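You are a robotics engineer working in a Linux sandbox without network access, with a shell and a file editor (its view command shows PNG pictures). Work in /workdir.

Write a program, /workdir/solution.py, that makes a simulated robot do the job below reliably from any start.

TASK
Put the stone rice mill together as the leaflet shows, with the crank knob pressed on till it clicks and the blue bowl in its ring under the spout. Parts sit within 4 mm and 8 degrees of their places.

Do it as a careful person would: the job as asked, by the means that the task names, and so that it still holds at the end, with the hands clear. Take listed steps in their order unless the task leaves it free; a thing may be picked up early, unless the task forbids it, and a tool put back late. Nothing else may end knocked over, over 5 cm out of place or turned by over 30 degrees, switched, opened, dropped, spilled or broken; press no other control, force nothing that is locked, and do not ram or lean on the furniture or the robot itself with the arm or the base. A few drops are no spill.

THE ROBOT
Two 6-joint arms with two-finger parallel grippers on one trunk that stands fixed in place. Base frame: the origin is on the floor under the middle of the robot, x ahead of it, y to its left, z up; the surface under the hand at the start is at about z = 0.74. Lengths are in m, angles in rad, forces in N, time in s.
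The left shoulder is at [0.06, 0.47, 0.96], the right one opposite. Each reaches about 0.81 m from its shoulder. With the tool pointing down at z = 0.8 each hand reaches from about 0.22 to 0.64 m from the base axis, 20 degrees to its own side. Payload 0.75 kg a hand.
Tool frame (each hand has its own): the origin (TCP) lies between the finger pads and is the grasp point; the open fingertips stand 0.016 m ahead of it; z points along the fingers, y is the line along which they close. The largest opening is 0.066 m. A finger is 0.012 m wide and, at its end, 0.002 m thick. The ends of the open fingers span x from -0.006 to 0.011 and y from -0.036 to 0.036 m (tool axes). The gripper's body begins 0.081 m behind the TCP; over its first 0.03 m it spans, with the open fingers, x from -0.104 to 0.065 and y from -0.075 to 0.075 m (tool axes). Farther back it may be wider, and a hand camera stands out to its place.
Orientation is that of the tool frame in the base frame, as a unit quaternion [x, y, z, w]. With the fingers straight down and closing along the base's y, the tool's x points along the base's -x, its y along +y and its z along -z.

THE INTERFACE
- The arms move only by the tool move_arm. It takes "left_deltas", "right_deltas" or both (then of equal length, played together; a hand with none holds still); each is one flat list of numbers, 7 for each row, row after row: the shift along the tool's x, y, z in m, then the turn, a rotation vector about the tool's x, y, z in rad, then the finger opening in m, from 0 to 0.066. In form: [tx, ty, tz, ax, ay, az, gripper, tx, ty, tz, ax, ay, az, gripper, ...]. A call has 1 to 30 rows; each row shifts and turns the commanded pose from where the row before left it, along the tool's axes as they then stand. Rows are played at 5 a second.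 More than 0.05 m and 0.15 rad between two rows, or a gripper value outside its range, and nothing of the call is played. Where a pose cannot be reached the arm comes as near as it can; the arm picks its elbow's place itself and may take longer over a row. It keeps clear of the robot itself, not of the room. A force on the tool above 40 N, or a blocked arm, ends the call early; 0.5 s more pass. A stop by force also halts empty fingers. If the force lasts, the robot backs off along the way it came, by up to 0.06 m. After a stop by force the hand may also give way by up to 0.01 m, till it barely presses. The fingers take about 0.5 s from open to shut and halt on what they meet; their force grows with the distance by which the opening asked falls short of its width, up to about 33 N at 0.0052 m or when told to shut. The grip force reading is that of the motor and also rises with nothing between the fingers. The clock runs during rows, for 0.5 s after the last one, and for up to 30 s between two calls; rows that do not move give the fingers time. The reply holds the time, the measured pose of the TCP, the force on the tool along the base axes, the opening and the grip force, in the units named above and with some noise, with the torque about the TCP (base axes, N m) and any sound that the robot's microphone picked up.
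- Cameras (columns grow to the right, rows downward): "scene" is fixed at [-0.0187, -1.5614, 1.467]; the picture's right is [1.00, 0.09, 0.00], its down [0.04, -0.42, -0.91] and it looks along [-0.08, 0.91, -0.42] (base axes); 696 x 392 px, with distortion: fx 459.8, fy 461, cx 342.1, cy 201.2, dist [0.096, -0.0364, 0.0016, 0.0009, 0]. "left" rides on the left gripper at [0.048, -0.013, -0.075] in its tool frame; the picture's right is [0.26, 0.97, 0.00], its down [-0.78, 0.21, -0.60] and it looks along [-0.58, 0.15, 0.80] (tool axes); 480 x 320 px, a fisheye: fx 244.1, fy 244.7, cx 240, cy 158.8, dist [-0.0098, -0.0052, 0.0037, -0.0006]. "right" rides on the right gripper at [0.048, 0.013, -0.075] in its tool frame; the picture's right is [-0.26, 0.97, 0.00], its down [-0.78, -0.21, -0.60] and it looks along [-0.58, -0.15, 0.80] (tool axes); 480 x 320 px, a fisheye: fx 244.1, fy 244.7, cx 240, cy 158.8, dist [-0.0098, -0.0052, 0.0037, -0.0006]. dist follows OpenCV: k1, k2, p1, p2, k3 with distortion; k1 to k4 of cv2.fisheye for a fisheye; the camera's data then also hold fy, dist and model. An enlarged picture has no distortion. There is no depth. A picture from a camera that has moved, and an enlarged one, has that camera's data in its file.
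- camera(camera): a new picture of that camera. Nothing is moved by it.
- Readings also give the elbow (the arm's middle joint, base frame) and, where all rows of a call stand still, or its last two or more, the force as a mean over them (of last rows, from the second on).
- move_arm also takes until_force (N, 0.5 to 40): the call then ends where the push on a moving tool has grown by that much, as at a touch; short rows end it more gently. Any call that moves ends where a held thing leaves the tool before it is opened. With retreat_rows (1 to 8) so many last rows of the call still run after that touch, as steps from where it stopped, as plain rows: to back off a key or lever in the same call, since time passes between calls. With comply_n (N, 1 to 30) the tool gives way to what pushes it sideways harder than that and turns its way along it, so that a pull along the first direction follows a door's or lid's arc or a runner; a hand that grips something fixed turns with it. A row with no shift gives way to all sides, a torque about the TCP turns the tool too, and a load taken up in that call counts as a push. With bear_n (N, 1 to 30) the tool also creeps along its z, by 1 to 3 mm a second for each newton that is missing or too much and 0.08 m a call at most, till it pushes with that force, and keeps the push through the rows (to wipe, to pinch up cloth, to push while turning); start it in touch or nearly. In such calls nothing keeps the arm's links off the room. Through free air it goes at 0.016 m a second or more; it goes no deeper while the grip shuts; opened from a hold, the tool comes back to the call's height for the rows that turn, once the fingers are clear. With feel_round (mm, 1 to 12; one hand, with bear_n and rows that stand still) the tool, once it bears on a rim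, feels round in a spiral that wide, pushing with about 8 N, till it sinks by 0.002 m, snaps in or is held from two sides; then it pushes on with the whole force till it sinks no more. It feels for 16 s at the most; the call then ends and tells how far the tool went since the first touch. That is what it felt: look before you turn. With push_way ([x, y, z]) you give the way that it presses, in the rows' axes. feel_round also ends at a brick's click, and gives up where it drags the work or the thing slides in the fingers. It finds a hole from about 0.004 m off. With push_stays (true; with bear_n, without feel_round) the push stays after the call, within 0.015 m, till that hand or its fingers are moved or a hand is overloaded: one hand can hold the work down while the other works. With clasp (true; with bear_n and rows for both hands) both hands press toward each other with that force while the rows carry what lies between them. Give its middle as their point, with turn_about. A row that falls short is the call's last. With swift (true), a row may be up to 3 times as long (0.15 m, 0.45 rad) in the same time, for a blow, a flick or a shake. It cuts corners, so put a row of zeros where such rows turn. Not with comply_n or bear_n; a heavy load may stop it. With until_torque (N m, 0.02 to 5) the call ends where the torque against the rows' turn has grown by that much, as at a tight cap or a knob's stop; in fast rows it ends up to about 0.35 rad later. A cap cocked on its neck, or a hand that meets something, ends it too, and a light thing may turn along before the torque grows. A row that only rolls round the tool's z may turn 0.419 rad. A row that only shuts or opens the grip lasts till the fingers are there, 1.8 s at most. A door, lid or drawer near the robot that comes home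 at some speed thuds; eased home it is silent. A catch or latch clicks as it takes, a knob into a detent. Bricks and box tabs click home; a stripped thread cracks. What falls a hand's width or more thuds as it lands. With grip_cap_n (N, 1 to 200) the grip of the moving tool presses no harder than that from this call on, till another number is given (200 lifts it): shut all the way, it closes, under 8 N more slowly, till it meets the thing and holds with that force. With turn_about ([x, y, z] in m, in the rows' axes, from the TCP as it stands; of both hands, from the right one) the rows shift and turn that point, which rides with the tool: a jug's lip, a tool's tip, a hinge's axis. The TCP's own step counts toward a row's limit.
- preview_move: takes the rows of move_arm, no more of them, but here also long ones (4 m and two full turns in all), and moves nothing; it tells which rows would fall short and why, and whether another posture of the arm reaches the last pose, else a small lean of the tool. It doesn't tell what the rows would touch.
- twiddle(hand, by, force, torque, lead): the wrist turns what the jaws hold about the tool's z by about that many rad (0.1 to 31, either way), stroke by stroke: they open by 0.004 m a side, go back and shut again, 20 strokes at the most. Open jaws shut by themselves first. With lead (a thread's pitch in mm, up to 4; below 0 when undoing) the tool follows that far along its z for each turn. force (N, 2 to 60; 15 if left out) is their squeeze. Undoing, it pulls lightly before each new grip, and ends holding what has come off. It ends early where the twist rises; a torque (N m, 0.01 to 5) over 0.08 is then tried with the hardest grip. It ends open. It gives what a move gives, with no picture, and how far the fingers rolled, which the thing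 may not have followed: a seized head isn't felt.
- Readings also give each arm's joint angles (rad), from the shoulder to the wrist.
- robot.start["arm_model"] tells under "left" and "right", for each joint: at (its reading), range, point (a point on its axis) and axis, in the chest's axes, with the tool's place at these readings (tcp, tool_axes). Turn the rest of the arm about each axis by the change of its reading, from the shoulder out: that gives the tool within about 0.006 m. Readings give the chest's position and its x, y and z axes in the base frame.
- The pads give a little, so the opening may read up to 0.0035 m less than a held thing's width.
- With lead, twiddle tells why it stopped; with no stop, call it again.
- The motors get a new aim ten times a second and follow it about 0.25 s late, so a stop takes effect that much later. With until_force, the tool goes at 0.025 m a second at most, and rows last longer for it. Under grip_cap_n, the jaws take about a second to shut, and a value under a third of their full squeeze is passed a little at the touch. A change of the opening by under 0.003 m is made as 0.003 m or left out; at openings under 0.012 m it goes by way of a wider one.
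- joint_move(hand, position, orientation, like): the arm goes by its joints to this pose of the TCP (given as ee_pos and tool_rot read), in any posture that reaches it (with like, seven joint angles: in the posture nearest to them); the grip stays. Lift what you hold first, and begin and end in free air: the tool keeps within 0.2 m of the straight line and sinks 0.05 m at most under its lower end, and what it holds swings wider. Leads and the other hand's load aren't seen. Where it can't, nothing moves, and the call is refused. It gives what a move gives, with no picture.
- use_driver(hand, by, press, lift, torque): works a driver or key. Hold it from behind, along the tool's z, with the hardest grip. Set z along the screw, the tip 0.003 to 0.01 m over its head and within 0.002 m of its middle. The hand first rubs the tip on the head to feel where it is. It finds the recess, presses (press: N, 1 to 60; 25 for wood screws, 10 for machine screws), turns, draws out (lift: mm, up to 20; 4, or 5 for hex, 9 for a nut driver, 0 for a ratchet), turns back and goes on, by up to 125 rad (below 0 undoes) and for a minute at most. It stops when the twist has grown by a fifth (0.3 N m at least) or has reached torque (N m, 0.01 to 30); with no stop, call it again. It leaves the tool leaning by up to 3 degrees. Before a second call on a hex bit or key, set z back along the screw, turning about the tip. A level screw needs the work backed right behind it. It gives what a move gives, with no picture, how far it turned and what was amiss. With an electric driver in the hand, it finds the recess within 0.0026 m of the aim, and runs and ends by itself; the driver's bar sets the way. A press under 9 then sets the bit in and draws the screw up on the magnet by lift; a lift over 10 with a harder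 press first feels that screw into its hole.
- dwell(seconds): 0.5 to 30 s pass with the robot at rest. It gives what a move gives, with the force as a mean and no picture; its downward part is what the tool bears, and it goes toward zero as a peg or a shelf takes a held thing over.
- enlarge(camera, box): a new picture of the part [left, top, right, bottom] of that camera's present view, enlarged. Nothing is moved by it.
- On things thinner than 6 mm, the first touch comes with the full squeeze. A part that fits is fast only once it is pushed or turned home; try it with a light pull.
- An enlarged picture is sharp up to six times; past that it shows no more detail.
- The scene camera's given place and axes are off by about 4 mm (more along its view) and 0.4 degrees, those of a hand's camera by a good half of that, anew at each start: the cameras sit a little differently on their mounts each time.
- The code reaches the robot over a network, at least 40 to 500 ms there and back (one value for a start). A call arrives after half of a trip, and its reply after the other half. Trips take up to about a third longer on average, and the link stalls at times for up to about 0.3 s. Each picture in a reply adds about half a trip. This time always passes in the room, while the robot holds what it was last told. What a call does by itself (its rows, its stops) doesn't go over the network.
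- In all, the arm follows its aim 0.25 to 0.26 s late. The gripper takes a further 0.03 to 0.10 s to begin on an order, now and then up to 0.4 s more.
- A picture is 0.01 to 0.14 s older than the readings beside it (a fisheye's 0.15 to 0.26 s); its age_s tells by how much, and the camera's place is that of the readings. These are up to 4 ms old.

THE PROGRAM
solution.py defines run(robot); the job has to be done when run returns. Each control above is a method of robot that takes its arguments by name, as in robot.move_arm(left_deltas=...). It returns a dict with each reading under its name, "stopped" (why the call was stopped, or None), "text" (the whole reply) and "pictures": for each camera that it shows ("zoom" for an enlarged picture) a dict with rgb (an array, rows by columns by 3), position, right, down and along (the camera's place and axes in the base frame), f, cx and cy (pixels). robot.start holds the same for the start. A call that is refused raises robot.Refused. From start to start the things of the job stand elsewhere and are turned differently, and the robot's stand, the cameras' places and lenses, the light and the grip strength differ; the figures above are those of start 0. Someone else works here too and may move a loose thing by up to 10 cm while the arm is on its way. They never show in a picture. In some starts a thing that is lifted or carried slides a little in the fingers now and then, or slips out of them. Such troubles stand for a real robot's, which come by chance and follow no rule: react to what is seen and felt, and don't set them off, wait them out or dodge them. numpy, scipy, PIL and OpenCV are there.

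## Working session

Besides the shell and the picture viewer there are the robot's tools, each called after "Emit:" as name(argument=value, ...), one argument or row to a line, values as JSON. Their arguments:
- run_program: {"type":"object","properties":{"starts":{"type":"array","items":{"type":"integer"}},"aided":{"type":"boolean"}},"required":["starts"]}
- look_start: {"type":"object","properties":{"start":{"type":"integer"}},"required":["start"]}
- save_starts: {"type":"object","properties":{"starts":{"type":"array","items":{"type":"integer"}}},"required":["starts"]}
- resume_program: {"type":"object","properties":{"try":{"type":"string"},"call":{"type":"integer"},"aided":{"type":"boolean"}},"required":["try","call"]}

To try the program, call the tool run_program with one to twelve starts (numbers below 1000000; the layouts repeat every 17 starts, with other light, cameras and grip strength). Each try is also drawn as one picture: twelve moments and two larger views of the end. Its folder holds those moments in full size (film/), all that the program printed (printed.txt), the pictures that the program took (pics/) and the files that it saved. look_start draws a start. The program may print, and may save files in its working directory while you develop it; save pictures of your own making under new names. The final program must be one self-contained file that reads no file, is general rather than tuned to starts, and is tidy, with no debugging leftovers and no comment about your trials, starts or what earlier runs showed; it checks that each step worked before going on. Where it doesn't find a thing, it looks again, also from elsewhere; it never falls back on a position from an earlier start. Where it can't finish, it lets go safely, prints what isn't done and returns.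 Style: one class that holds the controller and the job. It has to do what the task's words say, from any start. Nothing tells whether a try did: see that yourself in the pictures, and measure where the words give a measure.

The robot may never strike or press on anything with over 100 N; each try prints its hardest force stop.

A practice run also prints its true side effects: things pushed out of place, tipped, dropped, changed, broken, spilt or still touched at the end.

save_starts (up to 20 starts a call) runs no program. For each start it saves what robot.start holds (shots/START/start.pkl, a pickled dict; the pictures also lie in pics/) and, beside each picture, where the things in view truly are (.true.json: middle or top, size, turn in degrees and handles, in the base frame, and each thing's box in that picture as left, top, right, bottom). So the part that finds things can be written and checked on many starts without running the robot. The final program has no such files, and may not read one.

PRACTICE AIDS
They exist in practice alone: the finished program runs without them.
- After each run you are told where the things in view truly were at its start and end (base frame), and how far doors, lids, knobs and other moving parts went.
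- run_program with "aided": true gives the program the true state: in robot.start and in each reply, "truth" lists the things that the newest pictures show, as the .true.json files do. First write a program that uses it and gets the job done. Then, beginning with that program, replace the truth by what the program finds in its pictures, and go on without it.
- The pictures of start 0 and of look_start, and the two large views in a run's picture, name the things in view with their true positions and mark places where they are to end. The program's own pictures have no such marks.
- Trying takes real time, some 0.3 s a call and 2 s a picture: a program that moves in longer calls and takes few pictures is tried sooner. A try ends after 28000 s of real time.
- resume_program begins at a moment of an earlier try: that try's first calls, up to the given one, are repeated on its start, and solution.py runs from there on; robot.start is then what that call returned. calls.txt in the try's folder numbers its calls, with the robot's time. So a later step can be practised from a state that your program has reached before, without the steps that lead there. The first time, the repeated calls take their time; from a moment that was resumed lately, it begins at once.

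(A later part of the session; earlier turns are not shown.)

```bash
cd /workdir; cat src/a_geometry.py src/b_shapes.py
```

```text
"""Puts the stone rice mill together with two arms and their hand cameras.

The cameras find every thing by fitting the outline of its known shape to the
edges in their pictures. The arms first calibrate themselves on the mill base.
Each part is then carried to its place, by way of the board where it has to
change hands or be stood up, lined up by both cameras and lowered by feel.
"""
import re
from functools import partial
from itertools import product
from types import SimpleNamespace as Record

import cv2
import numpy as np
from scipy.optimize import least_squares, lsq_linear
from scipy.spatial import ConvexHull
from scipy.spatial.transform import Rotation

MM = 0.001
DEG = np.pi / 180
X, Y, Z = np.eye(3)


# ---------------------------------------------------------------- geometry

def norm(v):
    return np.linalg.norm(v, axis=-1)


def unit(v):
    return v / (norm(v)[..., None] + 1e-12)


def wrap(angle):
    return (angle + np.pi) % (2 * np.pi) - np.pi


def shift(offset):
    """Pose, or stack of poses, that only shifts."""
    offset = np.asarray(offset, float)
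    T = np.zeros(offset.shape[:-1] + (4, 4)) + np.eye(4)
    T[..., :3, 3] = offset
    return T


def turn(vector):
    """Pose, or stack of poses, that only turns by a rotation vector."""
    vector = np.asarray(vector, float)
    T = shift(0 * vector)
    T[..., :3, :3] = Rotation.from_rotvec(vector.reshape(-1, 3)).as_matrix().reshape(vector.shape + (3,))
    return T


def spin(axis, angle):
    cross, angle = np.cross(np.eye(3), axis), np.asarray(angle, float)[..., None, None]
    T = np.zeros(angle.shape[:-2] + (4, 4)) + np.eye(4)
    T[..., :3, :3] += np.sin(angle) * cross + (1 - np.cos(angle)) * (cross @ cross)
    return T


def twist(motion, pivot):
    """Pose that turns about the pivot by motion[:3] and shifts by motion[3:]."""
    return shift(pivot + motion[..., 3:]) @ turn(motion[..., :3]) @ shift(-pivot)


def gap(start, end):
    """The motion that twists one pose, about its origin, into another."""
    return np.concatenate([rotation_vector(end @ inverse(start)), origin(end) - origin(start)], -1)


def inverse(T):
    return np.linalg.inv(T)


def origin(T):
    return T[..., :3, 3]


def rotation_vector(T):
    return Rotation.from_matrix(T[..., :3, :3].reshape(-1, 3, 3)).as_rotvec().reshape(T.shape[:-2] + (3,))


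def rotate(T, vectors):
    return vectors @ np.swapaxes(T[..., :3, :3], -1, -2)


def apply(T, points):
    points = np.asarray(points, float)
    return rotate(T, points) + (origin(T) if points.ndim == 1 else origin(T)[..., None, :])


def heading(vector):
    return np.arctan2(vector[..., 1], vector[..., 0])


def angle_between(a, b):
    return np.arctan2(norm(np.cross(a, b)), np.sum(a * b, axis=-1))


def turn_onto(a, b):
    """Shortest turn that brings direction a onto direction b."""
    return turn(unit(np.cross(a, b)) * angle_between(a, b)[..., None])


def changed(record, **fields):
    return Record(**{**vars(record), **fields})


def grid(*axes):
    return np.stack(np.meshgrid(*axes, indexing='ij'), -1).reshape(-1, len(axes))


def span(reach, step):
    """Values about zero, at most one step apart, out to the reach on both sides."""
    return np.linspace(-reach, reach, 2 * int(np.ceil(reach / step)) + 1)


# -------------------------------------------------------------- kinematics

HANDS = ('left', 'right')
SHOULDER = {'left': np.array([0.06, 0.47, 0.96]), 'right': np.array([0.06, -0.47, 0.96])}
UPPER_ARM, FOREARM, HAND_LENGTH = np.array([0.0595, 0.0, 0.3]), 0.3, 0.1998
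MOUNT = {'left': np.array([47.7, -12.55, -75]) * MM, 'right': np.array([47.7, 12.55, -75]) * MM}
JOINT_LOW = np.array([-2.5, -1.7, 0.45, -2.2, 0.25, -2.85])
JOINT_HIGH = np.array([2.5, 1.15, 2.9, 2.2, 2.05, 2.85])
STIFFNESS = np.array([100, 145, 200, 55, 55, 55])  # N m per rad


def other(hand):
    return 'left' if hand == 'right' else 'right'


def arm_frames(hand, q):
    """Poses of the elbow, the wrist and the tool at the joint angles q."""
    elbow = shift(SHOULDER[hand]) @ spin(Z, q[..., 0]) @ spin(Y, q[..., 1]) @ shift(UPPER_ARM)
    wrist = elbow @ spin(Y, q[..., 2]) @ shift(FOREARM * Z)
    tool = wrist @ spin(Z, q[..., 3]) @ spin(Y, q[..., 4]) @ spin(Z, q[..., 5]) @ shift(HAND_LENGTH * Z)
    return elbow, wrist, tool


def forward(hand, q):
    return arm_frames(hand, q)[2]


def joints(hand, T):
    """Joint angles for the tool pose T; the arm is stretched out where T is too far."""
    wrist = origin(T) - HAND_LENGTH * T[..., :3, 2] - SHOULDER[hand]
    upper, crook = norm(UPPER_ARM), np.arctan2(UPPER_ARM[0], UPPER_ARM[2])
    bend = np.arccos(np.clip((norm(wrist) ** 2 - upper ** 2 - FOREARM ** 2) / (2 * upper * FOREARM), -1, 1))
    waist = heading(wrist)
    lean = (np.arctan2(norm(wrist[..., :2]), wrist[..., 2])
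            - np.arctan2(FOREARM * np.sin(bend), upper + FOREARM * np.cos(bend)))
    M = spin(Y, -lean - bend) @ spin(Z, -waist) @ T
    return np.stack([waist, lean - crook, bend + crook, heading(M[..., :3, 2]),
                     np.arccos(np.clip(M[..., 2, 2], -1, 1)), np.arctan2(M[..., 2, 1], -M[..., 2, 0])], -1)


def jacobian(hand, q, point=np.zeros(3)):
    """For each joint, how its turning twists the tool about a point of the tool."""
    q = q[..., None, :]
    return gap(forward(hand, q) @ shift(point), forward(hand, q + 1e-6 * np.eye(6)) @ shift(point)) / 1e-6


def joint_room(q):
    """How far the nearest joint is from the end of its working range."""
    return np.minimum(q - JOINT_LOW, JOINT_HIGH - q).min(-1)


# ------------------------------------------------------------------ shapes

def lathe(profile, x=0.0, y=0.0):
    """Round solid from its (radius, height) corners in mm, counter-clockwise."""
    corners = np.array(profile, float) * MM
    sides = np.roll(corners, -1, 0) - corners
    at = np.array([x, y, 0]) * MM
    middle = (corners[:, 1].min() + corners[:, 1].max()) / 2
    return Record(round=True, at=at, corners=corners, sides=sides, normals=unit(sides[:, ::-1] * [1, -1]),
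                  middle=at + middle * Z, radius=norm(corners - [0, middle]).max())


def hull(corners):
    """Convex solid from its corners in mm."""
    corners = np.array(corners, float) * MM
    mesh = ConvexHull(corners)
    edges = [(*corners[np.intersect1d(mesh.simplices[a], mesh.simplices[b])], *mesh.equations[[a, b], :3])
             for a, row in enumerate(mesh.neighbors) for b in row
             if a < b and mesh.equations[a, :3] @ mesh.equations[b, :3] < 0.95]
    middle = (corners.min(0) + corners.max(0)) / 2
    return Record(round=False, planes=np.unique(mesh.equations.round(7), axis=0), edges=edges,
                  faces=corners[mesh.simplices], middle=middle, radius=norm(corners - middle).max())


def block(xs, ys, zs):
    return hull(list(product(xs, ys, zs)))


def finger(side, opening):
    """One finger in the tool frame, as two stacked solids."""
    sections = [((-3.5, 7.5), 2, 16.5), ((-17, 28), 31, -54), ((-17, 28), 31, -80)]
    rings = [[(x, side * (opening / MM / 2 + 0.7 + y), z) for x in xs for y in (0, thick)] for xs, thick, z in sections]
    return [hull(rings[0] + rings[1]), hull(rings[1] + rings[2])]


def solid_rim(solid, eye, step):
    """Points, tangents and outward normals along the edges of a solid that face the eye."""
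    pieces = []

    def add_line(start, end, normal):
        count = max(1, int(norm(end - start) / step))
        along = (np.arange(count)[:, None] + 0.5) / count
        pieces.append((start + along * (end - start), unit(end - start) + 0 * along, unit(normal) + 0 * along))

    if not solid.round:
        for start, end, a, b in solid.edges:
            if max(a @ (eye - start), b @ (eye - start)) > 0:
                add_line(start, end, a + b)
        return pieces
    eye = eye - solid.at
    reach, bearing = norm(eye[:2]) + 1e-9, heading(eye)
    for i, (r, z) in enumerate(solid.corners):
        before, after = solid.normals[i - 1], solid.normals[i]
        if r > 0:
            count = max(12, int(2 * np.pi * r / step))
            angle = (np.arange(count) + 0.37 * i) * 2 * np.pi / count
            a, b = (n[0] * (reach * np.cos(angle - bearing) - r) + n[1] * (eye[2] - z) > 0 for n in (before, after))
            angle = angle[(a != b) | (a & b & (before @ after < 0.9))]
            out, mean = np.c_[np.cos(angle), np.sin(angle), 0 * angle], unit(before + after)
            pieces.append((solid.at + r * out + z * Z, out @ np.array([Y, -X, Z]), mean[0] * out + mean[1] * Z))
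        grazing = (after[0] * r + after[1] * (z - eye[2])) / (after[0] * reach) if after[0] > 0.02 else 1
        if abs(grazing) < 1:
            for angle in bearing + np.arccos(grazing) * np.array([1, -1]):
                plane = np.array([[np.cos(angle), np.sin(angle), 0], Z])
                start = solid.at + solid.corners[i] @ plane
                add_line(start, start + solid.sides[i] @ plane, after @ plane)
    return pieces


def solid_hit(solid, starts, ways):
    """Least t > 0 at which each ray start + t * way meets the solid."""
    with np.errstate(all='ignore'):
        if not solid.round:
            closing = ways @ solid.planes[:, :3].T + 1e-12
            t = -(starts @ solid.planes[:, :3].T + solid.planes[:, 3]) / closing
            enter, leave = np.where(closing < 0, t, 0).max(1), np.where(closing > 0, t, np.inf).min(1)
            return np.where(leave > np.maximum(enter, 0), np.maximum(enter, 0), np.inf)
        (r, z), (dr, dz) = solid.corners.T, solid.sides.T
        (px, py, pz), (wx, wy, wz) = (starts - solid.at).T[..., None], ways.T[..., None]
        flat, slope = abs(dz) < 1e-6, dr / dz
        level = r + slope * (pz - z)
        a, b = wx ** 2 + wy ** 2 - (slope * wz) ** 2, px * wx + py * wy - level * slope * wz
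        root = np.sqrt(b ** 2 - a * (px ** 2 + py ** 2 - level ** 2))
        t = np.where(flat, (z - pz) / wz, np.array([-b - root, -b + root]) / a)
        along = np.where(flat, (np.hypot(px + t * wx, py + t * wy) - r) / dr, (pz + t * wz - z) / dz)
        return np.where((t > 0) & (along >= 0) & (along <= 1) & (2 * r + dr > 0), t, np.inf).min((0, 2))


def solid_distance(solid, points):
    """Distance of each point from the solid, below zero inside it."""
    if not solid.round:
        return (points @ solid.planes[:, :3].T + solid.planes[:, 3]).max(1)
    local = points - solid.at
    r, z = norm(local[:, :2])[:, None] - solid.corners[:, 0], local[:, 2:] - solid.corners[:, 1]
    dr, dz = solid.sides.T
    along = np.clip((r * dr + z * dz) / (dr ** 2 + dz ** 2), 0, 1)
    crossings = ((z > 0) != (z > dz)) & ((z * dr - r * dz) * dz > 0)
    return np.hypot(r - along * dr, z - along * dz).min(1) * np.where(crossings.sum(1) % 2, -1, 1)


def hit(body, starts, ways):
    """Least t > 0 at which each ray start + t * way, in the base frame, meets the body."""
    back = inverse(body.pose)
    starts, ways = apply(back, starts + 0 * ways), rotate(back, ways)
    t = np.full(len(ways), np.inf)
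    for solid in body.shape:
        near = norm(np.cross(solid.middle - starts, unit(ways))) < solid.radius
        if near.any():
            t[near] = np.minimum(t[near], solid_hit(solid, starts[near], ways[near]))
    return t


def distance(bodies, points, limit):
    """Distance of each point from the nearest of the bodies, up to the limit."""
    flat = points.reshape(-1, 3)
    least = np.full(len(flat), limit)
    for body in bodies:
        local = apply(inverse(body.pose), flat)
        for solid in body.shape:
            offset = local - solid.middle
            near = np.flatnonzero(np.einsum('ij,ij->i', offset, offset) < (solid.radius + limit) ** 2)
            if len(near):
                least[near] = np.minimum(least[near], solid_distance(solid, local[near]))
    return least.reshape(points.shape[:-1])


def skin(shape, step):
    """Points spread over the surface of a shape."""
    points = []
    for solid in shape:
        if not solid.round:
            points += [np.linspace(a, b, int(norm(b - a) / step) + 2) for a, b, _, _ in solid.edges]
            for a, b, c in solid.faces:
                shares = grid(*(np.linspace(0, 1, int(norm(end - a) / step) + 2) for end in (b, c)))
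                points.append(a + shares[shares.sum(1) <= 1] @ [b - a, c - a])
            continue
        for corner, side in zip(solid.corners, solid.sides):
            for r, z in corner + np.arange(0, 1, step / norm(side))[:, None] * side:
                angle = np.linspace(0, 2 * np.pi, max(8, int(2 * np.pi * r / step)), endpoint=False)
                points.append(solid.at + np.c_[r * np.cos(angle), r * np.sin(angle), z + 0 * angle])
    points = np.concatenate(points)
    return points[np.unique((points / step).round(), axis=0, return_index=True)[1]]


# The mill's frame lies on the board under the pivot, with x toward the spout.
BASIN = lathe([(0, 71), (91, 71), (100, 79), (100, 111.5), (91, 111.5), (88, 98), (64, 98), (64, 112),
               (9.25, 112), (8.25, 111), (8.25, 88), (0, 88)])
MILL = [BASIN, block((-105, 220), (-75, 75), (0, 11)),
        lathe([(31, 11), (34, 11), (34, 15.5), (31, 15.5)], x=170),
        block((96, 137), (-22, 22), (84, 95)), block((96, 135), (13, 22), (95, 108)),
        block((96, 135), (-22, -13), (95, 108)),
        block((45, 66), (-68, 68), (11, 71)), block((-66, -45), (-68, 68), (11, 71))]
# The board's frame lies in the middle of its top, with x toward the end that has the three holders.
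BOARD = [block((-420, 420), (-180, 180), (-12, 0))] + [
    lathe([(bore, 0), (radius, 0), (radius, height), (bore, height)], x, y)
    for x, y, bore, radius, height in ((350, 110, 13.5, 24, 12), (360, 0, 6.5, 17, 14), (270, -110, 9.2, 19, 12))]
LEAFLET = [hull([(x, y, z) for x in (-520, 70) for y, z in ((215, -12), (450, -12), (330, 280), (450, 280))])]
GRIPPER_BODY = [block((-20, 26), (-74, 74), (-105, -78)), block((-106, -35), (-25, 25), (-135, -88)),
                block((26, 65), (-28, 28), (-95, -70)), block((-35, 35), (-32, 32), (-160, -105))]
STAND = [block((-300, 215), (-620, 620), (600, 772)), block((-300, -60), (-120, 120), (765, 1700))] + [
    lathe([(0, 765), (100, 765), (100, 870), (55, 870), (55, 1000), (0, 1000)], 60, y) for y in (-470, 470)]

# Each part's frame lies in the middle of its underside, with z up as it sits in the mill.
SHAPES = {
    'peg': [lathe([(0, 0), (6.4, 0), (8, 1.6), (8, 44.4), (6.4, 46), (0, 46)])],
    'bush': [lathe([(9.3, 0), (12.85, 0), (12.85, 15.8), (11.8, 18), (9.3, 18), (8.35, 16.8), (8.35, 1.2)])],
    'stone': [lathe([(0, 18), (13, 18), (13, 0), (64, 0), (64, 38), (0, 38)]),
              hull([(x, side * y, z) for x, y in ((-50, 13), (95, 13), (99, 7)) for side in (1, -1) for z in (38, 60)]),
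              lathe([(0, 60), (6.35, 60), (6.35, 60.05), (0, 60.05)], x=83),
              lathe([(0, 38), (13, 38), (13, 38.05), (0, 38.05)], y=38)],
    'pin': [lathe([(0, 0), (4.8, 0), (6, 1.2), (6, 22), (11.9, 22), (11.9, 27), (5.9, 27), (5.9, 91), (0, 91)])],
    'grip': [lathe([(7.35, 0), (13.4, 0), (13.4, 55), (7.35, 55), (6.6, 54), (6.6, 1)])],
    'knob': [lathe([(0, 10), (6.25, 10), (6.25, 0), (13.5, 0), (13.5, 16), (9, 21), (0, 21)])],
    'hopper': [lathe([(11.4, 0), (12.6, 0), (12.6, 16), (17.1, 16), (29, 55.5), (29, 66), (28, 66), (28, 55.5), (11.4, 16)])],
    'bowl': [lathe([(0, 0), (25.5, 0), (31, 7), (36.3, 14), (41, 23), (43, 33), (45.1, 42.5), (42.4, 42.5), (40.2, 33),
                    (38.1, 23), (33, 15), (27, 9), (20, 6), (0, 5)])],
}


def resting_pose(shape, tilt):
    """Pose of a shape that rests on z = 0 with its axis tilted, its middle over the origin."""
    r, z = shape[0].corners.T
    middle = apply(spin(Y, tilt), shape[0].middle)
    return shift([-middle[0], 0, -(z * np.cos(tilt) - r * np.sin(tilt)).min()]) @ spin(Y, tilt)


def holds(point, width, depths=(0, 6, 11), leans=(0,)):
    """Ways to hold a part at a point (mm): from both sides, at any tilt about the closing line, deep or shallow."""
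    side, tilt, depth, lean = grid([1, -1] if any(point[:2]) else [1], np.arange(-175, 181, 5) * DEG, depths, leans).T
    x, y, z = np.array(point) * MM
    anchor = shift(np.c_[x + 0 * side, y * side, z + 0 * side]) @ spin(X, -lean * DEG * side)
    facing = spin(Z, np.pi * (side < 0) * (y == 0))
    return Record(poses=anchor @ facing @ spin(Y, np.pi - tilt) @ shift(-2 * MM * X - np.outer(depth, Z) * MM),
                  costs=0.04 * (depth - depths[0]), width=width * MM)


def new_part(name, colours, tilts, grasps, parent, mouth, depth, either_way_up=False, weight=0.0, has_play=False,
             lead_ins=((0, 0, 0),)):
    """A part, with the colours that mark it, the tilts at which it can rest and the ways to hold it.

    It goes into or onto its parent at the mouth, a point in the parent's frame, by the depth (mm). It comes down
    beside the mouth by a lead-in if something is overhead. A weight (N) is given where it bends the arm.
    """
    shape = SHAPES[name]
    turns = spin(Z, np.arange(0, 360, 15 if len(shape) == 1 else 360) * DEG)
    flipped = twist(np.r_[np.pi * Y, 0, 0, 0], shape[0].middle) @ turns
    look_alikes = [turns[0], flipped[0]] if name in ('bush', 'knob') else [turns[0]]  # from afar
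    return Record(name=name, shape=shape, colours=colours, grasps=grasps, either_way_up=either_way_up, weight=weight,
                  parent=parent, mouth=np.array(mouth) * MM, depth=depth * MM, lead_ins=np.array(lead_ins) * MM,
                  has_play=has_play, round=len(shape) == 1, rests=[resting_pose(shape, tilt * DEG) for tilt in tilts],
                  likenesses=np.concatenate([turns, flipped]) if either_way_up else turns, look_alikes=look_alikes,
                  radius=max(norm(solid.middle - shape[0].middle) + solid.radius for solid in shape),
                  skin=skin(shape, shape[0].radius / 5), pose=None, score=0.0, in_hand=None, seated=False)


def leaflet_parts():
    """The loose parts in the order of the leaflet."""
    return [new_part('peg', ['rosewood'], [0, 90], holds((0, 0, 38), 16, (0, 3, 6, 11)), 'mill', (0, 0, 112), 24, True),
            new_part('bush', ['bronze'], [0, 90, 180], holds((0, 0, 11), 25.7, (3, 6, 9, 13)), 'peg', (0, 0, 46), 22),
            new_part('stone', ['rosewood', 'grey'], [0], holds((3, 0, 54), 26, (3, 6, 9)), 'mill', (0, 0, 130), 18,
                     weight=12.5),
            new_part('pin', ['bamboo'], [0, 95.4], holds((0, 0, 50), 11.8), 'stone', (83, 0, 60), 20),
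            new_part('grip', ['red'], [0, 90], holds((0, 0, 36), 26.8), 'pin', (0, 0, 91), 64, True),
            new_part('knob', ['rosewood'], [0, 90, 180], holds((0, 0, 9), 27, (4, 7, 10)), 'pin', (0, 0, 91), 7),
            new_part('hopper', ['grey'], [0, 73.5, 180], holds((0, 0, 61), 57, (-4, 0, 5)), 'stone', (0, 38, 38), 14),
            new_part('bowl', ['grey', 'blue'], [0], holds((0, 42.3, 36), 3, (6, 9), (12, 20)), 'mill', (170, 0, 15.5), 4,
                     has_play=True, lead_ins=((25, 0, 0), (12, 48, 0), (12, -48, 0), (-10, 72, 0), (-10, -72, 0)))]
```

```bash
cd /workdir; cat src/c_vision.py src/d_finding.py
```

```text
# ------------------------------------------------------------------ vision

def project(view, points):
    local = apply(inverse(view.pose), points)
    return view.centre + view.focal * local[..., :2] / np.maximum(local[..., 2:], 1e-3)


def rays(view, pixels):
    return rotate(view.pose, np.c_[(pixels - view.centre) / view.focal, np.ones(len(pixels))])


def in_picture(view, pixels, border=4):
    return ((pixels > border) & (pixels < np.array(view.image.shape[1::-1]) - 1 - border)).all(-1)


def pixel_size(view, point):
    return norm(point - origin(view.pose)) / view.focal[0]


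def middle_of(body):
    return apply(body.pose, body.shape[0].middle)


def outline(body, view, others=(), spacing=5.0):
    """Points and tangents of the body's edges that the view shows, some pixels apart."""
    eye = origin(view.pose)
    step = spacing * pixel_size(view, middle_of(body))
    pieces = [piece for solid in body.shape for piece in solid_rim(solid, apply(inverse(body.pose), eye), step)]
    points, tangents, normals = (rotate(body.pose, np.concatenate(column)) for column in zip(*pieces))
    points = points + origin(body.pose)
    lengths = np.cumsum(norm(np.cross(tangents, unit(points - eye))))  # thins out foreshortened edges
    seen = np.flatnonzero((np.diff(lengths.astype(int), prepend=0) > 0) & in_picture(view, project(view, points), -60))
    for blocker in (body, *others, *view.blockers):
        starts = points[seen] + 0.3 * MM * normals[seen]
        seen = seen[hit(blocker, starts, eye - starts) > 1]
    return points[seen], tangents[seen]


def edge_directions(view, blur):
    """Picture of the edges' directions, as the cosine and sine of twice their angle."""
    if blur not in view.directions:
        log = np.log(view.image)
        dx, dy = cv2.Sobel(log, -1, 1, 0) / 8, cv2.Sobel(log, -1, 0, 1) / 8
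        power = (dx ** 2 + dy ** 2).sum(2) + 0.03 ** 2
        field = np.dstack([(dy ** 2 - dx ** 2).sum(2) / power, -2 * (dx * dy).sum(2) / power])
        view.directions[blur] = cv2.GaussianBlur(field, (0, 0), blur) * (1 + blur) / 2
    return view.directions[blur]


def agreement(view, points, tangents, motions, blur):
    """For each motion, how well the moved outline runs along the picture's edges."""
    field, scores = edge_directions(view, blur), []
    for chunk in np.array_split(motions, 1 + len(motions) * len(points) // 200000):
        pixels = project(view, apply(chunk, points))
        dx, dy = np.moveaxis(unit(project(view, apply(chunk, points + 0.1 * MM * tangents)) - pixels), -1, 0)
        shown = in_picture(view, pixels)
        column, row = np.moveaxis(np.where(shown[..., None], pixels + 0.5, 0).astype(int), -1, 0)
        found = field[row, column]
        scores.append((shown * (found[..., 0] * (dx ** 2 - dy ** 2) + found[..., 1] * 2 * dx * dy)).sum(1))
    return np.concatenate(scores)


def search(body, views, motions, others=(), blur=2.0):
    """Moves the body by the one of the motions that suits the views best; gives its score."""
    outlines = [outline(body, view, others, 8.0) for view in views]
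    scores = sum(agreement(view, *line, motions, blur) for view, line in zip(views, outlines))
    body.pose = motions[scores.argmax()] @ body.pose
    return scores.max() / (20 + sum(len(points) for points, _ in outlines))


def nearby_edges(view, pixels, normals, reach):
    """Offsets and contrasts of the three strongest edges along each normal."""
    offsets = np.arange(-reach - 1, reach + 1.01, 0.5)
    lines = (pixels[:, None] + offsets[:, None] * normals[:, None]).astype(np.float32)
    aside = (normals[:, None, ::-1] * [1, -1]).astype(np.float32)
    colours = sum(cv2.remap(view.image, lines + gap * aside, None, cv2.INTER_LINEAR,
                            borderMode=cv2.BORDER_REPLICATE) for gap in (-1.5, 0, 1.5))
    slope = norm(colours[:, 2:] - colours[:, :-2])
    peaks = np.where((slope[:, 1:-1] > slope[:, :-2]) & (slope[:, 1:-1] >= slope[:, 2:]), slope[:, 1:-1], 0)
    line, best = np.arange(len(pixels))[:, None], np.argsort(-peaks, 1)[:, :3]
    a, b, c = (slope[line, best + i] for i in range(3))
    return (offsets[best + 2] + 0.25 * np.clip((a - c) / (a - 2 * b + c - 1e-9), -1, 1),
            peaks[line, best] / colours[line, best + 2].mean(2))


def slack(turns, shifts, frame=np.eye(4)):
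    """Columns of the likely errors of a pose: turns about, and shifts along, the frame's axes."""
    sizes = np.r_[turns * np.ones(3), shifts * np.ones(3)]
    return (np.kron(np.eye(2), frame[:3, :3]) * sizes)[:, sizes > 0]


def fit(loose, views, others=(), view_slack=slack(0.15 * DEG, 0.4 * MM)):
    """Fits bodies, given with their slack, to the edges in the views, which give a little too.

    Each body is left with its new pose, the share of its outline that lies on an edge
    (match), the number of outline points in view (seen) and the error left (doubt).
    """
    bodies = [body for body, _ in loose]
    views = [changed(view) for view in views]
    items = bodies + views
    bases = [basis for _, basis in loose] + [view_slack] * len(views)
    pivots = [middle_of(body) for body in bodies] + [origin(view.pose) for view in views]
    first = [item.pose for item in items]
    ends = np.cumsum([0] + [basis.shape[1] for basis in bases])
    state = np.zeros(ends[-1])
    for reach, spread in ((8, 3.0), (5, 1.5), (3, 0.8), (3, 0.7)):
        rows, found, owners = [np.zeros((0, len(state)))], [np.zeros((2, 0, 3))], [np.zeros(0)]
        for (b, body), (v, view) in product(enumerate(bodies), enumerate(views, len(bodies))):
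            points, tangents = outline(body, view, [*others, *(rest for rest in bodies if rest is not body)])
            shown = in_picture(view, project(view, points))
            if not shown.any():
                continue
            points, tangents = points[shown], tangents[shown]
            pixels = project(view, points)
            normals = unit(project(view, points + 0.1 * MM * tangents) - pixels)[:, ::-1] * [1, -1]
            pull = np.stack([((project(view, points + 1e-5 * axis) - pixels) * normals).sum(1) / 1e-5
                             for axis in (X, Y, Z)], 1)
            row = np.zeros((len(points), len(state)))
            for i, sign in ((b, 1), (v, -1)):
                row[:, ends[i]:ends[i + 1]] = sign * np.c_[np.cross(points - pivots[i], pull), pull] @ bases[i]
            rows.append(row)
            found.append(nearby_edges(view, pixels, normals, reach))
            owners.append(np.full(len(points), b))
        rows, owners, (offsets, contrasts) = np.concatenate(rows), np.concatenate(owners), np.concatenate(found, 1)
        step = np.zeros(len(state))
        for _ in range(8):
            likely = np.minimum(contrasts / 0.08, 1) ** 2 * np.exp(-((offsets - (rows @ step)[:, None]) / spread) ** 2 / 2)
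            total = likely.sum(1) + 1e-9
            weights = total / (total + 0.08)
            weighted = rows.T * weights / (2 * spread) ** 2
            information = weighted @ rows + np.eye(len(state))
            step = np.linalg.solve(information, weighted @ ((likely * offsets).sum(1) / total) - state)
        state += step
        for i, item in enumerate(items):
            item.pose = twist(bases[i] @ state[ends[i]:ends[i + 1]], pivots[i]) @ first[i]
    covariance = np.linalg.inv(information)
    for b, body in enumerate(bodies):
        body.seen = int((owners == b).sum())
        body.match = weights[owners == b].sum() / max(1, body.seen)
        body.doubt = bases[b] @ covariance[ends[b]:ends[b + 1], ends[b]:ends[b + 1]] @ bases[b].T


def sight_mill(view, guess, reach):
    """The mill base as one view shows it, when that camera may be turned by up to reach, or None."""
    mill, eye = Record(shape=MILL, pose=guess), origin(view.pose)
    along = unit(middle_of(mill) - eye)
    across = unit(np.cross(along, Z))
    axes = np.array([across, np.cross(along, across), along])
    for swing, step, roll, blur in ((reach, 0.012, reach / 2, 3.0), (0.02, 0.005, 0.025, 1.5)):
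        options = grid(span(swing, step), span(swing, step), span(roll, 0.03), span(reach / 20, 0.008))
        search(mill, [view], twist(np.c_[options[:, :3] @ axes, np.outer(options[:, 3], along)], eye), blur=blur)
    for _ in range(2):
        fit([(mill, slack(3 * DEG, 10 * MM))], [view])
    plate, basin = changed(mill, shape=MILL[1:]), changed(mill, shape=[BASIN])  # the basin alone fits at any turn
    return mill if mill.match > 0.5 and search(plate, [view], np.eye(4)[None], [basin], 1.0) > 0.28 else None


def spot_mill(view, height):
    """The mill base anywhere on the table: first its round basin, then the way it is turned."""
    angles = np.linspace(0, 2 * np.pi, 48, endpoint=False)
    circle = np.c_[np.cos(angles), np.sin(angles), 0 * angles]
    points = np.concatenate([r * MM * circle + 112 * MM * Z for r in (100, 91, 64)])
    places = shift(grid(np.arange(0.25, 0.85, 0.006), np.arange(-0.55, 0.6, 0.006), height + span(0.025, 0.025)))
    places = places[in_picture(view, project(view, origin(places) + 0.11 * Z))]
    place = places[agreement(view, points, np.tile(np.cross(Z, circle), (3, 1)), places, 2.0).argmax()]
    turned = [Record(shape=MILL, pose=place @ spin(Z, yaw)) for yaw in np.arange(0, 360, 4) * DEG]
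    nudges = shift(grid(span(4 * MM, 4 * MM), span(4 * MM, 4 * MM), [0]))
    return sight_mill(view, max(turned, key=lambda mill: search(mill, [view], nudges, blur=3.0)).pose, 0.04)


def bed_colour(view, mill_in_camera):
    """Colour of the neutral grey bed stone, by which a camera's cast is taken out."""
    points = grid(span(0.04, 0.008), span(0.04, 0.008), [112 * MM])
    pixels = project(view, apply(view.pose @ mill_in_camera, points))
    column, row = pixels[in_picture(view, pixels)].astype(int).T
    return np.median(view.image[row, column], axis=0)


# Mean, spread and correlation of log(red / green) and log(green / blue), against the grey bed stone.
COLOURS = {'mat': (-0.22, 0.08, 0.045, 0.035, 0.0), 'board': (0.10, 0.19, 0.035, 0.045, 0.6),
           'grey': (0.0, 0.01, 0.035, 0.045, 0.6), 'blue': (-0.27, -0.24, 0.13, 0.11, 0.7),
           'rosewood': (0.33, 0.20, 0.075, 0.09, 0.8), 'bronze': (0.45, 0.72, 0.09, 0.18, 0.6),
           'red': (0.75, 0.15, 0.17, 0.1, 0.0), 'bamboo': (0.14, 0.43, 0.045, 0.085, 0.6)}


def coloured(view, names):
    """Mask of the pixels that have one of the colours."""
    if view.colours is None:
        log = np.log(cv2.GaussianBlur(view.image, (0, 0), 0.8) / view.white).astype(np.float32)
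        costs = []
        for mean_a, mean_b, spread_a, spread_b, link in COLOURS.values():
            a, b = (log[..., 0] - log[..., 1] - mean_a) / spread_a, (log[..., 1] - log[..., 2] - mean_b) / spread_b
            costs.append((a * a + b * b - 2 * link * a * b) / (1 - link ** 2) + 2 * np.log(spread_a * spread_b))
        view.colours = np.argmin(costs, axis=0)
    return np.isin(view.colours, [list(COLOURS).index(name) for name in names])


def spot_board(views, mill):
    """The board under the mill: the rectangle that holds the most wood and the least mat."""
    cell, cells = 4 * MM, np.arange(-175, 176)
    points = origin(mill.pose) + grid(cells, cells, [0]) * cell
    votes = np.zeros(len(points))
    for view in views:
        pixels = project(view, points)
        shown = np.flatnonzero(in_picture(view, pixels))
        column, row = (pixels[shown] + 0.5).astype(int).T
        votes[shown] += (1.0 * coloured(view, ['board']) - coloured(view, ['mat']))[row, column]
    votes = np.sign(votes).reshape(len(cells), -1).astype(np.float32)
    options = []
    for yaw in span(30, 1):
        turned = cv2.warpAffine(votes, cv2.getRotationMatrix2D((175, 175), -yaw, 1), votes.shape)
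        inside = cv2.boxFilter(turned, -1, (211, 91))[125:226, 125:226]
        place = (np.array([*np.unravel_index(inside.argmax(), inside.shape), 50]) - 50) * cell
        options.append((inside.max(), shift(origin(mill.pose)) @ spin(Z, yaw * DEG) @ shift(place) @ spin(Z, -np.pi / 2)))
    board = Record(shape=BOARD, pose=max(options, key=lambda option: option[0])[1])
    fit([(board, slack([0, 0, 1 * DEG], [4 * MM, 4 * MM, 0]))], views, [mill])
    return board


def silhouette(view, bodies):
    """Mask of the pixels whose ray meets one of the bodies."""
    height, width = view.image.shape[:2]
    ways = rays(view, grid(np.arange(1, height, 3), np.arange(1, width, 3))[:, ::-1])
    met = np.any([np.isfinite(hit(body, origin(view.pose), ways)) for body in bodies], axis=0)
    return cv2.resize(met.reshape(len(range(1, height, 3)), -1) * 1.0, (width, height)) > 0.5


def on_level(view, pixel, height):
    way = rays(view, np.array([pixel], float))[0]
    return origin(view.pose) + way * (height - view.pose[2, 3]) / min(way[2], -0.05)


def colour_spots(view, part, known, height):
    """Pixels at which the part's own colour stands out, the likeliest first."""
    hidden = cv2.dilate(silhouette(view, [*known, *view.blockers]) * 1.0, np.ones((7, 7))) > 0
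    mask = cv2.morphologyEx((coloured(view, part.colours[:1]) & ~hidden).astype(np.float32), cv2.MORPH_OPEN,
                            np.ones((2, 2)))
    size = 0.55 * part.shape[0].radius / pixel_size(view, on_level(view, np.array(mask.shape[::-1]) / 2, height))
    response = cv2.GaussianBlur(mask, (0, 0), size) - cv2.GaussianBlur(mask, (0, 0), 2 * size)
    peaks = (response >= cv2.dilate(response, np.ones((int(3 * size) | 1,) * 2))) & (response > 0.035)
    return np.argwhere(peaks)[np.argsort(-response[peaks]), ::-1]


def share_in_view(body, view, others):
    """How much of the body's outline the view shows."""
    shown = in_picture(view, project(view, outline(body, view, others)[0])).sum()
    return shown / max(1, len(outline(body, changed(view, blockers=[]))[0]))


def rate(body, view, others):
    """How well the view bears the body out at its pose, from 0 to about 1.

    Its outline should run along edges, and its colours should fill the outline and end there.
    """
    points, tangents = outline(body, view, others)
    cells, whole = (np.unique((project(view, line) / 5).round(), axis=0, return_index=True)[1]
                    for line in (points, outline(body, changed(view, blockers=[]))[0]))
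    edges = agreement(view, points[cells], tangents[cells], np.eye(4)[None], 1.0)[0] / max(len(cells), 0.75 * len(whole), 1)
    eye, middle = origin(view.pose), middle_of(body)
    pixels = project(view, middle) + grid(*[span(1.25, 0.04)] * 2) * body.radius / pixel_size(view, middle)
    pixels = pixels[in_picture(view, pixels, 0)]
    if not len(pixels):
        return 0.0
    ways = rays(view, pixels)
    own, rest = hit(body, eye, ways), np.min([hit(b, eye, ways) for b in (*others, *view.blockers)], axis=0)
    column, row = (pixels + 0.5).astype(int).T
    marked, inside = coloured(view, body.colours)[row, column], own < rest
    around = np.isinf(own) & (eye[2] + np.minimum(rest, 9) * ways[:, 2] < apply(body.pose, body.skin)[:, 2].min() + 3 * MM)
    filled = (marked & inside).sum() / max(inside.sum(), 0.6 * np.isfinite(own).sum(), 1)
    spilt = (marked & around).sum() / max(around.sum(), 0.5 * np.isinf(own).sum(), 1)
    return edges * min(1.0, filled / (0.42 if body.name == 'hopper' else 0.75)) * np.clip(1.15 - spilt, 0.5, 1.0)


def rest_slack(body):
    """How far a part that rests on something may be off: one on its side may also lie aslant."""
    lying = abs(body.pose[2, 2]) < 0.7
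    turns = [0, 4 * DEG, 5 * DEG] if lying else [0, 0, 0 if body.round else 5 * DEG]
    return slack(turns, [5 * MM, 5 * MM, (2 if lying else 0.7) * MM], spin(Z, heading(body.pose[:3, 2])))


def settle(body, views, others, reach):
    """Refines the pose of a resting part that is known to within reach."""
    size = pixel_size(views[-1], middle_of(body))
    turns = span(8 * DEG, 2 * size / body.radius) if rest_slack(body)[2].any() else [0]
    step = max(2 * size, reach / 12)
    search(body, views, twist(grid([0], [0], turns, span(reach, step), span(reach, step), [0]), middle_of(body)),
           others, blur=2.0 if step < 3 * size else 4.0)
    fit([(body, rest_slack(body))], views, others)
    body.score = np.mean([rate(body, view, others) for view in views])


def settled(part, view, others, reach):
    """A resting part with its pose refined, either way up if the two look alike."""
    bodies = [changed(part, pose=part.pose @ flip) for flip in part.look_alikes]
    for body in bodies:
        settle(body, [view], others, reach)
    return max(bodies, key=lambda body: body.score * (0.9 if body.pose[2, 2] < -0.7 else 1.0))


def supported(place, bodies):
    """Whether the place lies on a top face of one of the bodies."""
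    below, above = distance(bodies, place + np.outer([-1 * MM, 6 * MM], Z), 0.01)
    return below < 3 * MM < above


def identify(part, view, point, others, levels):
    """The part's best resting pose near the ray through the point, on a top face at one of the levels."""
    pixel, guesses = project(view, point), {}
    for (kind, rest), level in product(enumerate(part.rests), levels):
        rise = apply(rest, part.shape[0].middle)[2]
        place = on_level(view, pixel, level + rise) - rise * Z
        if not any(supported(place + aside, others) for aside in part.radius * np.array([0 * X, X, -X, Y, -Y])):
            continue
        turned = abs(rest[2, 2]) < 0.7 or not part.round
        steps = span(0.9 * part.shape[0].radius, 5 * pixel_size(view, place))
        for yaw in np.arange(0, 180 if part.either_way_up else 360, 15) * DEG if turned else [0.0]:
            body = changed(part, pose=shift(place) @ spin(Z, yaw) @ rest)
            score = search(body, [view], shift(grid(steps, steps, [0])), blur=4.0)
            guesses.setdefault((kind, level), []).append((score, body))
    best = changed(part, score=0.0)
    for scored in guesses.values():
        for _, body in sorted(scored, key=lambda guess: -guess[0])[:3]:
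            body = settled(body, view, others, 8 * pixel_size(view, point))
            rests = abs(distance(others, apply(body.pose, part.skin), 0.01).min()) < 5 * MM
            body.score *= (1.0 if rests else 0.5) * (1.0 if body.pose[2, 2] > 0.7 else 0.9)  # most parts stand upright
            best = max(best, body, key=lambda b: b.score)
    return best
```

```bash
cd /workdir; cat src/e_planning.py
```

```text
# ---------------------------------------------------------------- planning

SIGHT = unit(np.array([-0.48, 0.0, 0.88]))  # the hand camera's clearest way, between the fingers
CAMERA = np.array([0.048, 0.0, -0.075])
WIDE_OPEN = 0.066
FINGER_TIP = 16.5 * MM
CARRY_COST = 1.2
FINGER_SKIN = np.r_[[(x * MM, y * MM, FINGER_TIP) for x in (-3.5, 7.5) for y in (0, 2)], skin(finger(1, 0), 9 * MM)]
LOW_POINTS = np.array([(x * MM, 0, z * MM, 1) for x, z in ((-3.5, 16.5), (7.5, 16.5), (-106, -88), (65, -70))])
LOW_MARGINS = np.array([0, 0, 6.8, 6.8]) * MM
BODY_SKIN = skin(GRIPPER_BODY, 18 * MM)
FOREARM_SHAPE = [block((-40, 40), (-40, 40), (-340, 40))]
WRIST_SHAPE = [block((-40, 40), (-40, 40), (-220, -160))]


def gripper_points(opening):
    one = FINGER_SKIN + opening / 2 * Y
    return np.r_[one, one * [1, -1, 1], BODY_SKIN]


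def gripper_body(T, opening):
    return Record(shape=finger(1, opening) + finger(-1, opening) + GRIPPER_BODY + WRIST_SHAPE, pose=T)


def arm_bodies(hand, T, opening):
    return [gripper_body(T, opening), Record(shape=FOREARM_SHAPE, pose=arm_frames(hand, joints(hand, T))[1])]


def clearance(hand, poses, opening, bodies, load=None, limit=0.03):
    """Room around the arm and its load at each tool pose, beyond a margin that grows up the hand."""
    points = gripper_points(opening)
    margins = np.minimum(0.07 * (FINGER_TIP - points[:, 2]), 10 * MM)
    if load is not None:
        points, margins = np.r_[points, load], np.r_[margins, np.zeros(len(load))]
    room = (distance(bodies, apply(poses, points), limit + 10 * MM) - margins).min(-1)
    elbow, wrist, tool = (origin(T) for T in arm_frames(hand, joints(hand, poses)))
    links = np.concatenate([np.linspace(elbow, wrist, 8), np.linspace(wrist, 0.7 * wrist + 0.3 * tool, 3)])
    return np.minimum(room, distance(bodies, links, limit + 0.05).min(0) - 0.05)


def strain(hand, poses):
    """Cost of the arm's posture at each pose; infinite out of reach."""
    q = joints(hand, poses)
    cost = 0.3 * abs(q[..., 3]) + 0.15 * abs(q[..., 5]) + 6 * np.maximum(0.95 - q[..., 2], 0) ** 2
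    return np.where(joint_room(q) > 0, cost + 3 * np.maximum(0.25 - joint_room(q), 0), np.inf)


def viewpoints(hand, target, options):
    """Tool poses that look at the target, for rows of (distance, bearing, elevation, roll).

    The bearing counts from the way from the shoulder to the target.
    """
    reach, bearing, elevation, roll = np.transpose(options)
    line = spin(Z, heading(target - SHOULDER[hand]) + bearing) @ spin(Y, np.pi / 2 + elevation) @ spin(Z, roll)
    return shift(target) @ line @ shift(-np.multiply.outer(reach, Z)) @ turn_onto(SIGHT, Z) @ shift(-CAMERA)


def straight(start, end, step=5 * MM):
    """Poses along a straight line, without the first."""
    motion = gap(start, end)
    count = int(max(norm(motion[3:]) / step, norm(motion[:3]) / (5 * step))) + 1
    return twist(np.outer(np.arange(1, count + 1) / count, motion), origin(start)) @ start


def sweep(hand, start, end):
    """Poses along which the joints turn evenly while the tool's height changes evenly."""
    a, b = joints(hand, start), joints(hand, end)
    count = int(max(abs(b - a).max() / 0.06, norm(origin(end) - origin(start)) / 0.012)) + 1
    shares = np.arange(1, count + 1)[:, None] / count
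    poses = forward(hand, a + shares * (b - a))
    level = poses.copy()
    level[:, 2, 3] = start[2, 3] + shares[:, 0] * (end[2, 3] - start[2, 3])
    return level if joint_room(joints(hand, level)).min() > -0.1 else poses


def raised(hand, T, height, drawn_in=0.0):
    """The pose lifted to a height and drawn toward the shoulder, further if reach demands it."""
    inward = unit((SHOULDER[hand] - origin(T)) * [1, 1, 0])
    poses = shift(max(height - T[2, 3], 0) * Z + np.outer(drawn_in + np.arange(0, 0.2, 0.005), inward)) @ T
    return poses[np.argmax(joint_room(joints(hand, poses)) > 0)]


def hoisted(hand, path):
    """The path changed for a load that the shoulder can hold but not lift.

    The load stays level and swings outward on the elbow wherever the shoulder would have to rise.
    """
    level = turn_onto(rotate(path, path[0, 2, :3]), Z) @ shift(-origin(path)) @ path
    wrist = origin(path) - HAND_LENGTH * path[:, :3, 2] - SHOULDER[hand]
    wrist[:, 2] += HAND_LENGTH * (path[:, 2, 2] - level[:, 2, 2])
    shoulder = joints(hand, path)[:, 1]
    elbow = rotate(spin(Y, np.maximum.accumulate(np.minimum(shoulder, max(shoulder[[0, -1]])))), UPPER_ARM)
    reach = elbow[:, 0] + np.sqrt(np.maximum(FOREARM ** 2 - (wrist[:, 2] - elbow[:, 2]) ** 2, 0))
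    wrist[:, :2] *= (reach / norm(wrist[:, :2]))[:, None]
    return shift(SHOULDER[hand] + wrist) @ level @ shift(HAND_LENGTH * Z)


def route(hand, start, end, opening, bodies, part=None):
    """The lowest way between two tool poses that keeps the arm and its part clear of the bodies, or None."""
    best, most_spare = None, -np.inf
    load, heavy = part and apply(part.in_hand, part.skin), part and part.weight
    ends = clearance(hand, np.array([start, end]), opening, bodies, load)
    floor = min(start[2, 3], end[2, 3])
    detours = [(0, swing) for swing in (0, 0.1, -0.1, 0.2, -0.2, 0.35)] if heavy else [(0, 0), (0.06, 0), (0.14, 0)]
    for height, (drawn_in, swing) in product((0, 0.03, 0.06, 0.1, 0.14, 0.17, 0.2, 0.25, 0.32), detours):
        if floor + height > 1.25:
            break
        a, b = (raised(hand, T, floor + height, drawn_in) for T in (start, end))
        a = twist(np.r_[swing * np.sign(SHOULDER[hand][1]) * Z, 0, 0, 0], SHOULDER[hand]) @ a
        path = np.concatenate([[start], straight(start, a, 0.012), sweep(hand, a, b), straight(b, end, 0.012)])
        path = hoisted(hand, path) if heavy else path
        q = joints(hand, path)
        if joint_room(q).min() < min(joint_room(q[0]), 0) - 0.1 or heavy and q[:, 2].min() < min(0.7, *q[[0, -1], 2]) - 0.08:
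            continue
        tight = np.minimum(*(room - 1 * MM + 0.15 * norm(origin(path) - origin(T)) for room, T in zip(ends, (start, end))))
        room = clearance(hand, path, opening, bodies, load)
        spare = (room - np.minimum(tight, 18 * MM)).min()
        if spare > 0:
            return path
        if spare > most_spare and (room - np.minimum(tight, 5 * MM)).min() > -2 * MM:
            best, most_spare = path, spare
    return best


def posture_cost(hand, poses, place):
    """Cost of working at each tool pose and of coming down to it, with no obstacle but the place's floor."""
    lean, cant = np.arccos(np.clip(-poses[..., 2, 2], -1, 1)), abs(poses[..., 2, 1])
    room = (poses[..., 2, :] @ LOW_POINTS.T - LOW_MARGINS).min(-1) - place.floor
    cost = 0.5 * lean ** 2 + lean ** 4 + 0.5 * np.maximum(poses[..., 2, 0], 0) + 8 * np.maximum(cant - 0.21, 0)
    fair = (lean < 61 * DEG) & (cant < 0.36) & (room > 0)
    cost[~fair] = np.inf
    if fair.any():
        cost[fair] += np.maximum(strain(hand, poses[fair]), strain(hand, shift(place.lift * Z) @ poses[fair]))
    return cost + place.costs, cramp(room)


def cramp(room):
    return np.where(room > 0.3 * MM, 0.8 * np.clip(1 - room / (6 * MM), 0, 1) ** 2, np.inf)


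def best_hold(hand, part, place, grasp, bodies):
    """The cheapest clear way to hold the part by the grasp at the place: its cost, tool pose and opening."""
    poses = place.poses @ grasp
    costs, least_cramp = posture_cost(hand, poses, place)
    best = Record(cost=np.inf)
    for i, (extra, charge) in product(np.argsort(costs), ((24 * MM, 0.0), (12 * MM, 0.2))):
        if costs[i] + least_cramp[i] + charge < best.cost - 0.05:
            opening = min(part.grasps.width + extra, WIDE_OPEN)
            way = shift(np.outer([0, 0.012, 0.03], Z)) @ poses[i]
            room = clearance(hand, way, opening, [*bodies, changed(part, pose=place.poses[i])], limit=6 * MM).min()
            cost = costs[i] + max(cramp(room), least_cramp[i]) + charge
            if cost < best.cost:
                best = Record(cost=cost, hand=hand, tool=poses[i], pose=place.poses[i], opening=opening)
    return best


def resting_place(part, pose, cost=0.0, dragged=False):
    return Record(poses=pose @ part.likenesses, costs=cost, lift=0.05, seat=False, dragged=dragged,
                  floor=apply(pose, part.skin)[:, 2].min())


def free_places(part, board, bodies):
    """Ways to set the part down on the board, at a few roomy spots within reach."""
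    spots = apply(board.pose, grid(span(0.37, 0.015), span(0.14, 0.015), [0]))
    blockers = [changed(body, shape=body.shape[1:]) if body is board else body for body in bodies]
    room = distance(blockers, spots + np.array([[[0, 0, 0.01]], [[0, 0, 0.05]]]), 0.13).min(0)
    worth = np.minimum(room, part.shape[0].radius + 0.05)
    anchors = [(0.3, 0), (0.33, 0.13), (0.33, -0.13), (0.42, 0.33), (0.42, -0.33), (0.5, 0.2), (0.5, -0.2)]
    anchors += [middle_of(part)[:2]]
    places = []
    for spot in spots[list({(worth - 0.4 * norm(spots[:, :2] - anchor)).argmax() for anchor in anchors})]:
        for rest in part.rests:
            lying = abs(rest[2, 2]) < 0.7
            for yaw in np.arange(0, 360, 20) * DEG if lying or not part.round else [0.0]:
                pose = shift(spot) @ spin(Z, yaw) @ rest
                gap_left = distance(blockers, apply(pose, part.skin) + 0.02 * Z * [[[0]], [[1]]], 0.02).min()
                if gap_left > 8 * MM:
                    places.append(resting_place(part, pose, 1.5 * lying + 40 * (0.02 - gap_left)))
    return places


def drag_places(part, bodies):
    """Ways to turn a heavy part where it rests, and to draw it toward an arm, without lifting it."""
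    spot = origin(part.pose)
    inward = min(((shoulder - spot) * [1, 1, 0] for shoulder in SHOULDER.values()), key=norm)
    places = []
    for pull, yaw in product((0, 0.04, 0.08, 0.12), span(100, 20) * DEG):
        pose = twist(np.r_[yaw * Z, pull * unit(inward)], spot) @ part.pose
        points = apply(straight(part.pose, pose, 0.03), part.skin) + 8 * MM * Z
        if supported(origin(pose), bodies) and distance(bodies, points, 0.01).min() > 5 * MM:
            places.append(resting_place(part, pose, 4 * pull + 0.2 * abs(yaw), dragged=True))
    return places


def can_hoist(part, leg, bodies):
    """Whether there is a way for a heavy part along the leg."""
    hand, load = leg.take.hand, changed(part, in_hand=inverse(leg.take.tool) @ leg.take.pose)
    start = hoisted(hand, shift(np.outer([0, 0.012], Z)) @ leg.take.tool)[1]
    end = shift(leg.place.lift * Z) @ leg.leave.tool
    return leg.place.dragged or route(hand, start, end, part.grasps.width, bodies, load) is not None


def plan_carry(part, places, bodies):
    """First leg of the cheapest chain of carries from the first place to a seat: how to take the part and leave it.

    The chain is sought with costs that leave out the obstacles, which are then looked at only along it.
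    """
    grasps, (seats, dragged) = part.grasps.poses, np.array([(place.seat, place.dragged) for place in places]).T
    holds, extra = list(product(HANDS, grasps)), np.tile(part.grasps.costs, 2)
    table = extra + [np.concatenate([sum(posture_cost(hand, place.poses @ grasps[:, None], place)).min(1)
                                     for hand in HANDS]) for place in places]
    taking, bringing = (np.array([np.concatenate([joints(hand, shift(up * place.lift * Z) @ place.poses[0] @ grasps)[:, 1]
                                                  for hand in HANDS]) for place in places]) for up in (0, 1))
    spots, checked = np.array([origin(place.poses[0]) for place in places]), {}
    while True:
        reached, chains = np.r_[0, np.full(len(places) - 1, np.inf)], [[] for _ in places]
        pending = ~seats
        while pending.any() and reached[pending].min() + CARRY_COST + table[seats].min() < reached[seats].min():
            source = np.where(pending, reached, np.inf).argmin()
            pending[source] = False
            usable = np.flatnonzero(table[source] < np.inf)
            totals = reached[source] + CARRY_COST + table[source, usable] + table[:, usable]
            if part.weight:  # the shoulder may only sink while it bears the part
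                totals[np.where(dragged[:, None], source > 0, bringing[:, usable] < taking[source, usable] + 0.02)] = np.inf
            for p in np.flatnonzero(totals.min(1, initial=np.inf) < reached):
                k = usable[totals[p].argmin()]
                reached[p], chains[p] = totals[p].min(), chains[source] + [(source, k), (p, k)]
        end = np.where(seats, reached, np.inf).argmin()
        chain = chains[end]
        unchecked = [link for link in chain if link not in checked]
        if not chain:
            return None
        if not unchecked:
            legs = [Record(cost=reached[end], take=checked[a], leave=checked[b], place=places[b[0]])
                    for a, b in zip(chain[::2], chain[1::2])]
            blocked = [i for i, leg in enumerate(legs) if part.weight and not can_hoist(part, leg, bodies)]
            if not blocked:
                return legs[0]
            p, k = chain[max(1, 2 * blocked[0])]
            table[np.ix_(norm(spots - spots[p]) < 0.01, [hand == holds[k][0] for hand, _ in holds])] += np.inf
        for p, k in unchecked:
            checked[p, k] = best_hold(holds[k][0], part, places[p], holds[k][1], bodies)
            table[p, k] = checked[p, k].cost + extra[k]


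def pokes(tip):
    """Tool poses of all leans that put the shut fingertips at the point."""
    bearing, tilt, roll = grid(np.arange(0, 360, 15), np.arange(0, 60, 5), [0, 90, -90]).T * DEG
    return shift(tip) @ spin(Z, bearing) @ spin(Y, np.pi - tilt) @ spin(Z, roll) @ shift([-2 * MM, 0, -FINGER_TIP])


def top_pokes(point):
    """Tool poses that put the lowest edge of the shut fingertips on the point."""
    poses = pokes(point)
    return poses @ shift(np.outer(np.clip(poses[:, 2, 0] / 0.1, -1, 1) * 5.5 * MM, X))


def bar_pokes(sign):
    """Tool poses in the stone's frame at which the shut fingers push its bar round, and their costs."""
    touches, costs = [], []
    for x, z, cost in ((86, 30, 0.0), (84, 42, 0.5), (56, 46, 1.5), (-38, 46, 4.0)):
        poses, side = pokes(np.array([x, 0, z]) * MM), -sign * np.sign(x)
        points = apply(poses, skin(finger(1, 0) + finger(-1, 0), 3 * MM))
        nearest = np.where(points[..., 2] < 60 * MM, side * points[..., 1], np.inf).min(1)
        touches += list((shift(np.outer(13 * MM - nearest, side * Y)) @ poses)[nearest > -22 * MM])
        costs += [cost] * (len(touches) - len(costs))
    return np.array(touches), np.array(costs)


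def best_poke(touches, costs, poses, bodies):
    """The cheapest hand and touch that serve at all the poses of a part and that are clear at the first."""
    place = Record(floor=0.0, costs=costs, lift=0.02)
    costs = np.array([sum(posture_cost(hand, poses[:, None] @ touches, place)).max(0) for hand in HANDS])
    for h, k in zip(*np.unravel_index(np.argsort(costs, axis=None)[:np.isfinite(costs).sum()], costs.shape)):
        if clearance(HANDS[h], shift(np.outer([0, 0.015, 0.03], Z)) @ poses[0] @ touches[k], 0.0, bodies).min() > 2.5 * MM:
            return HANDS[h], touches[k]
    raise RuntimeError('there is no way to bring the fingertips there')
```

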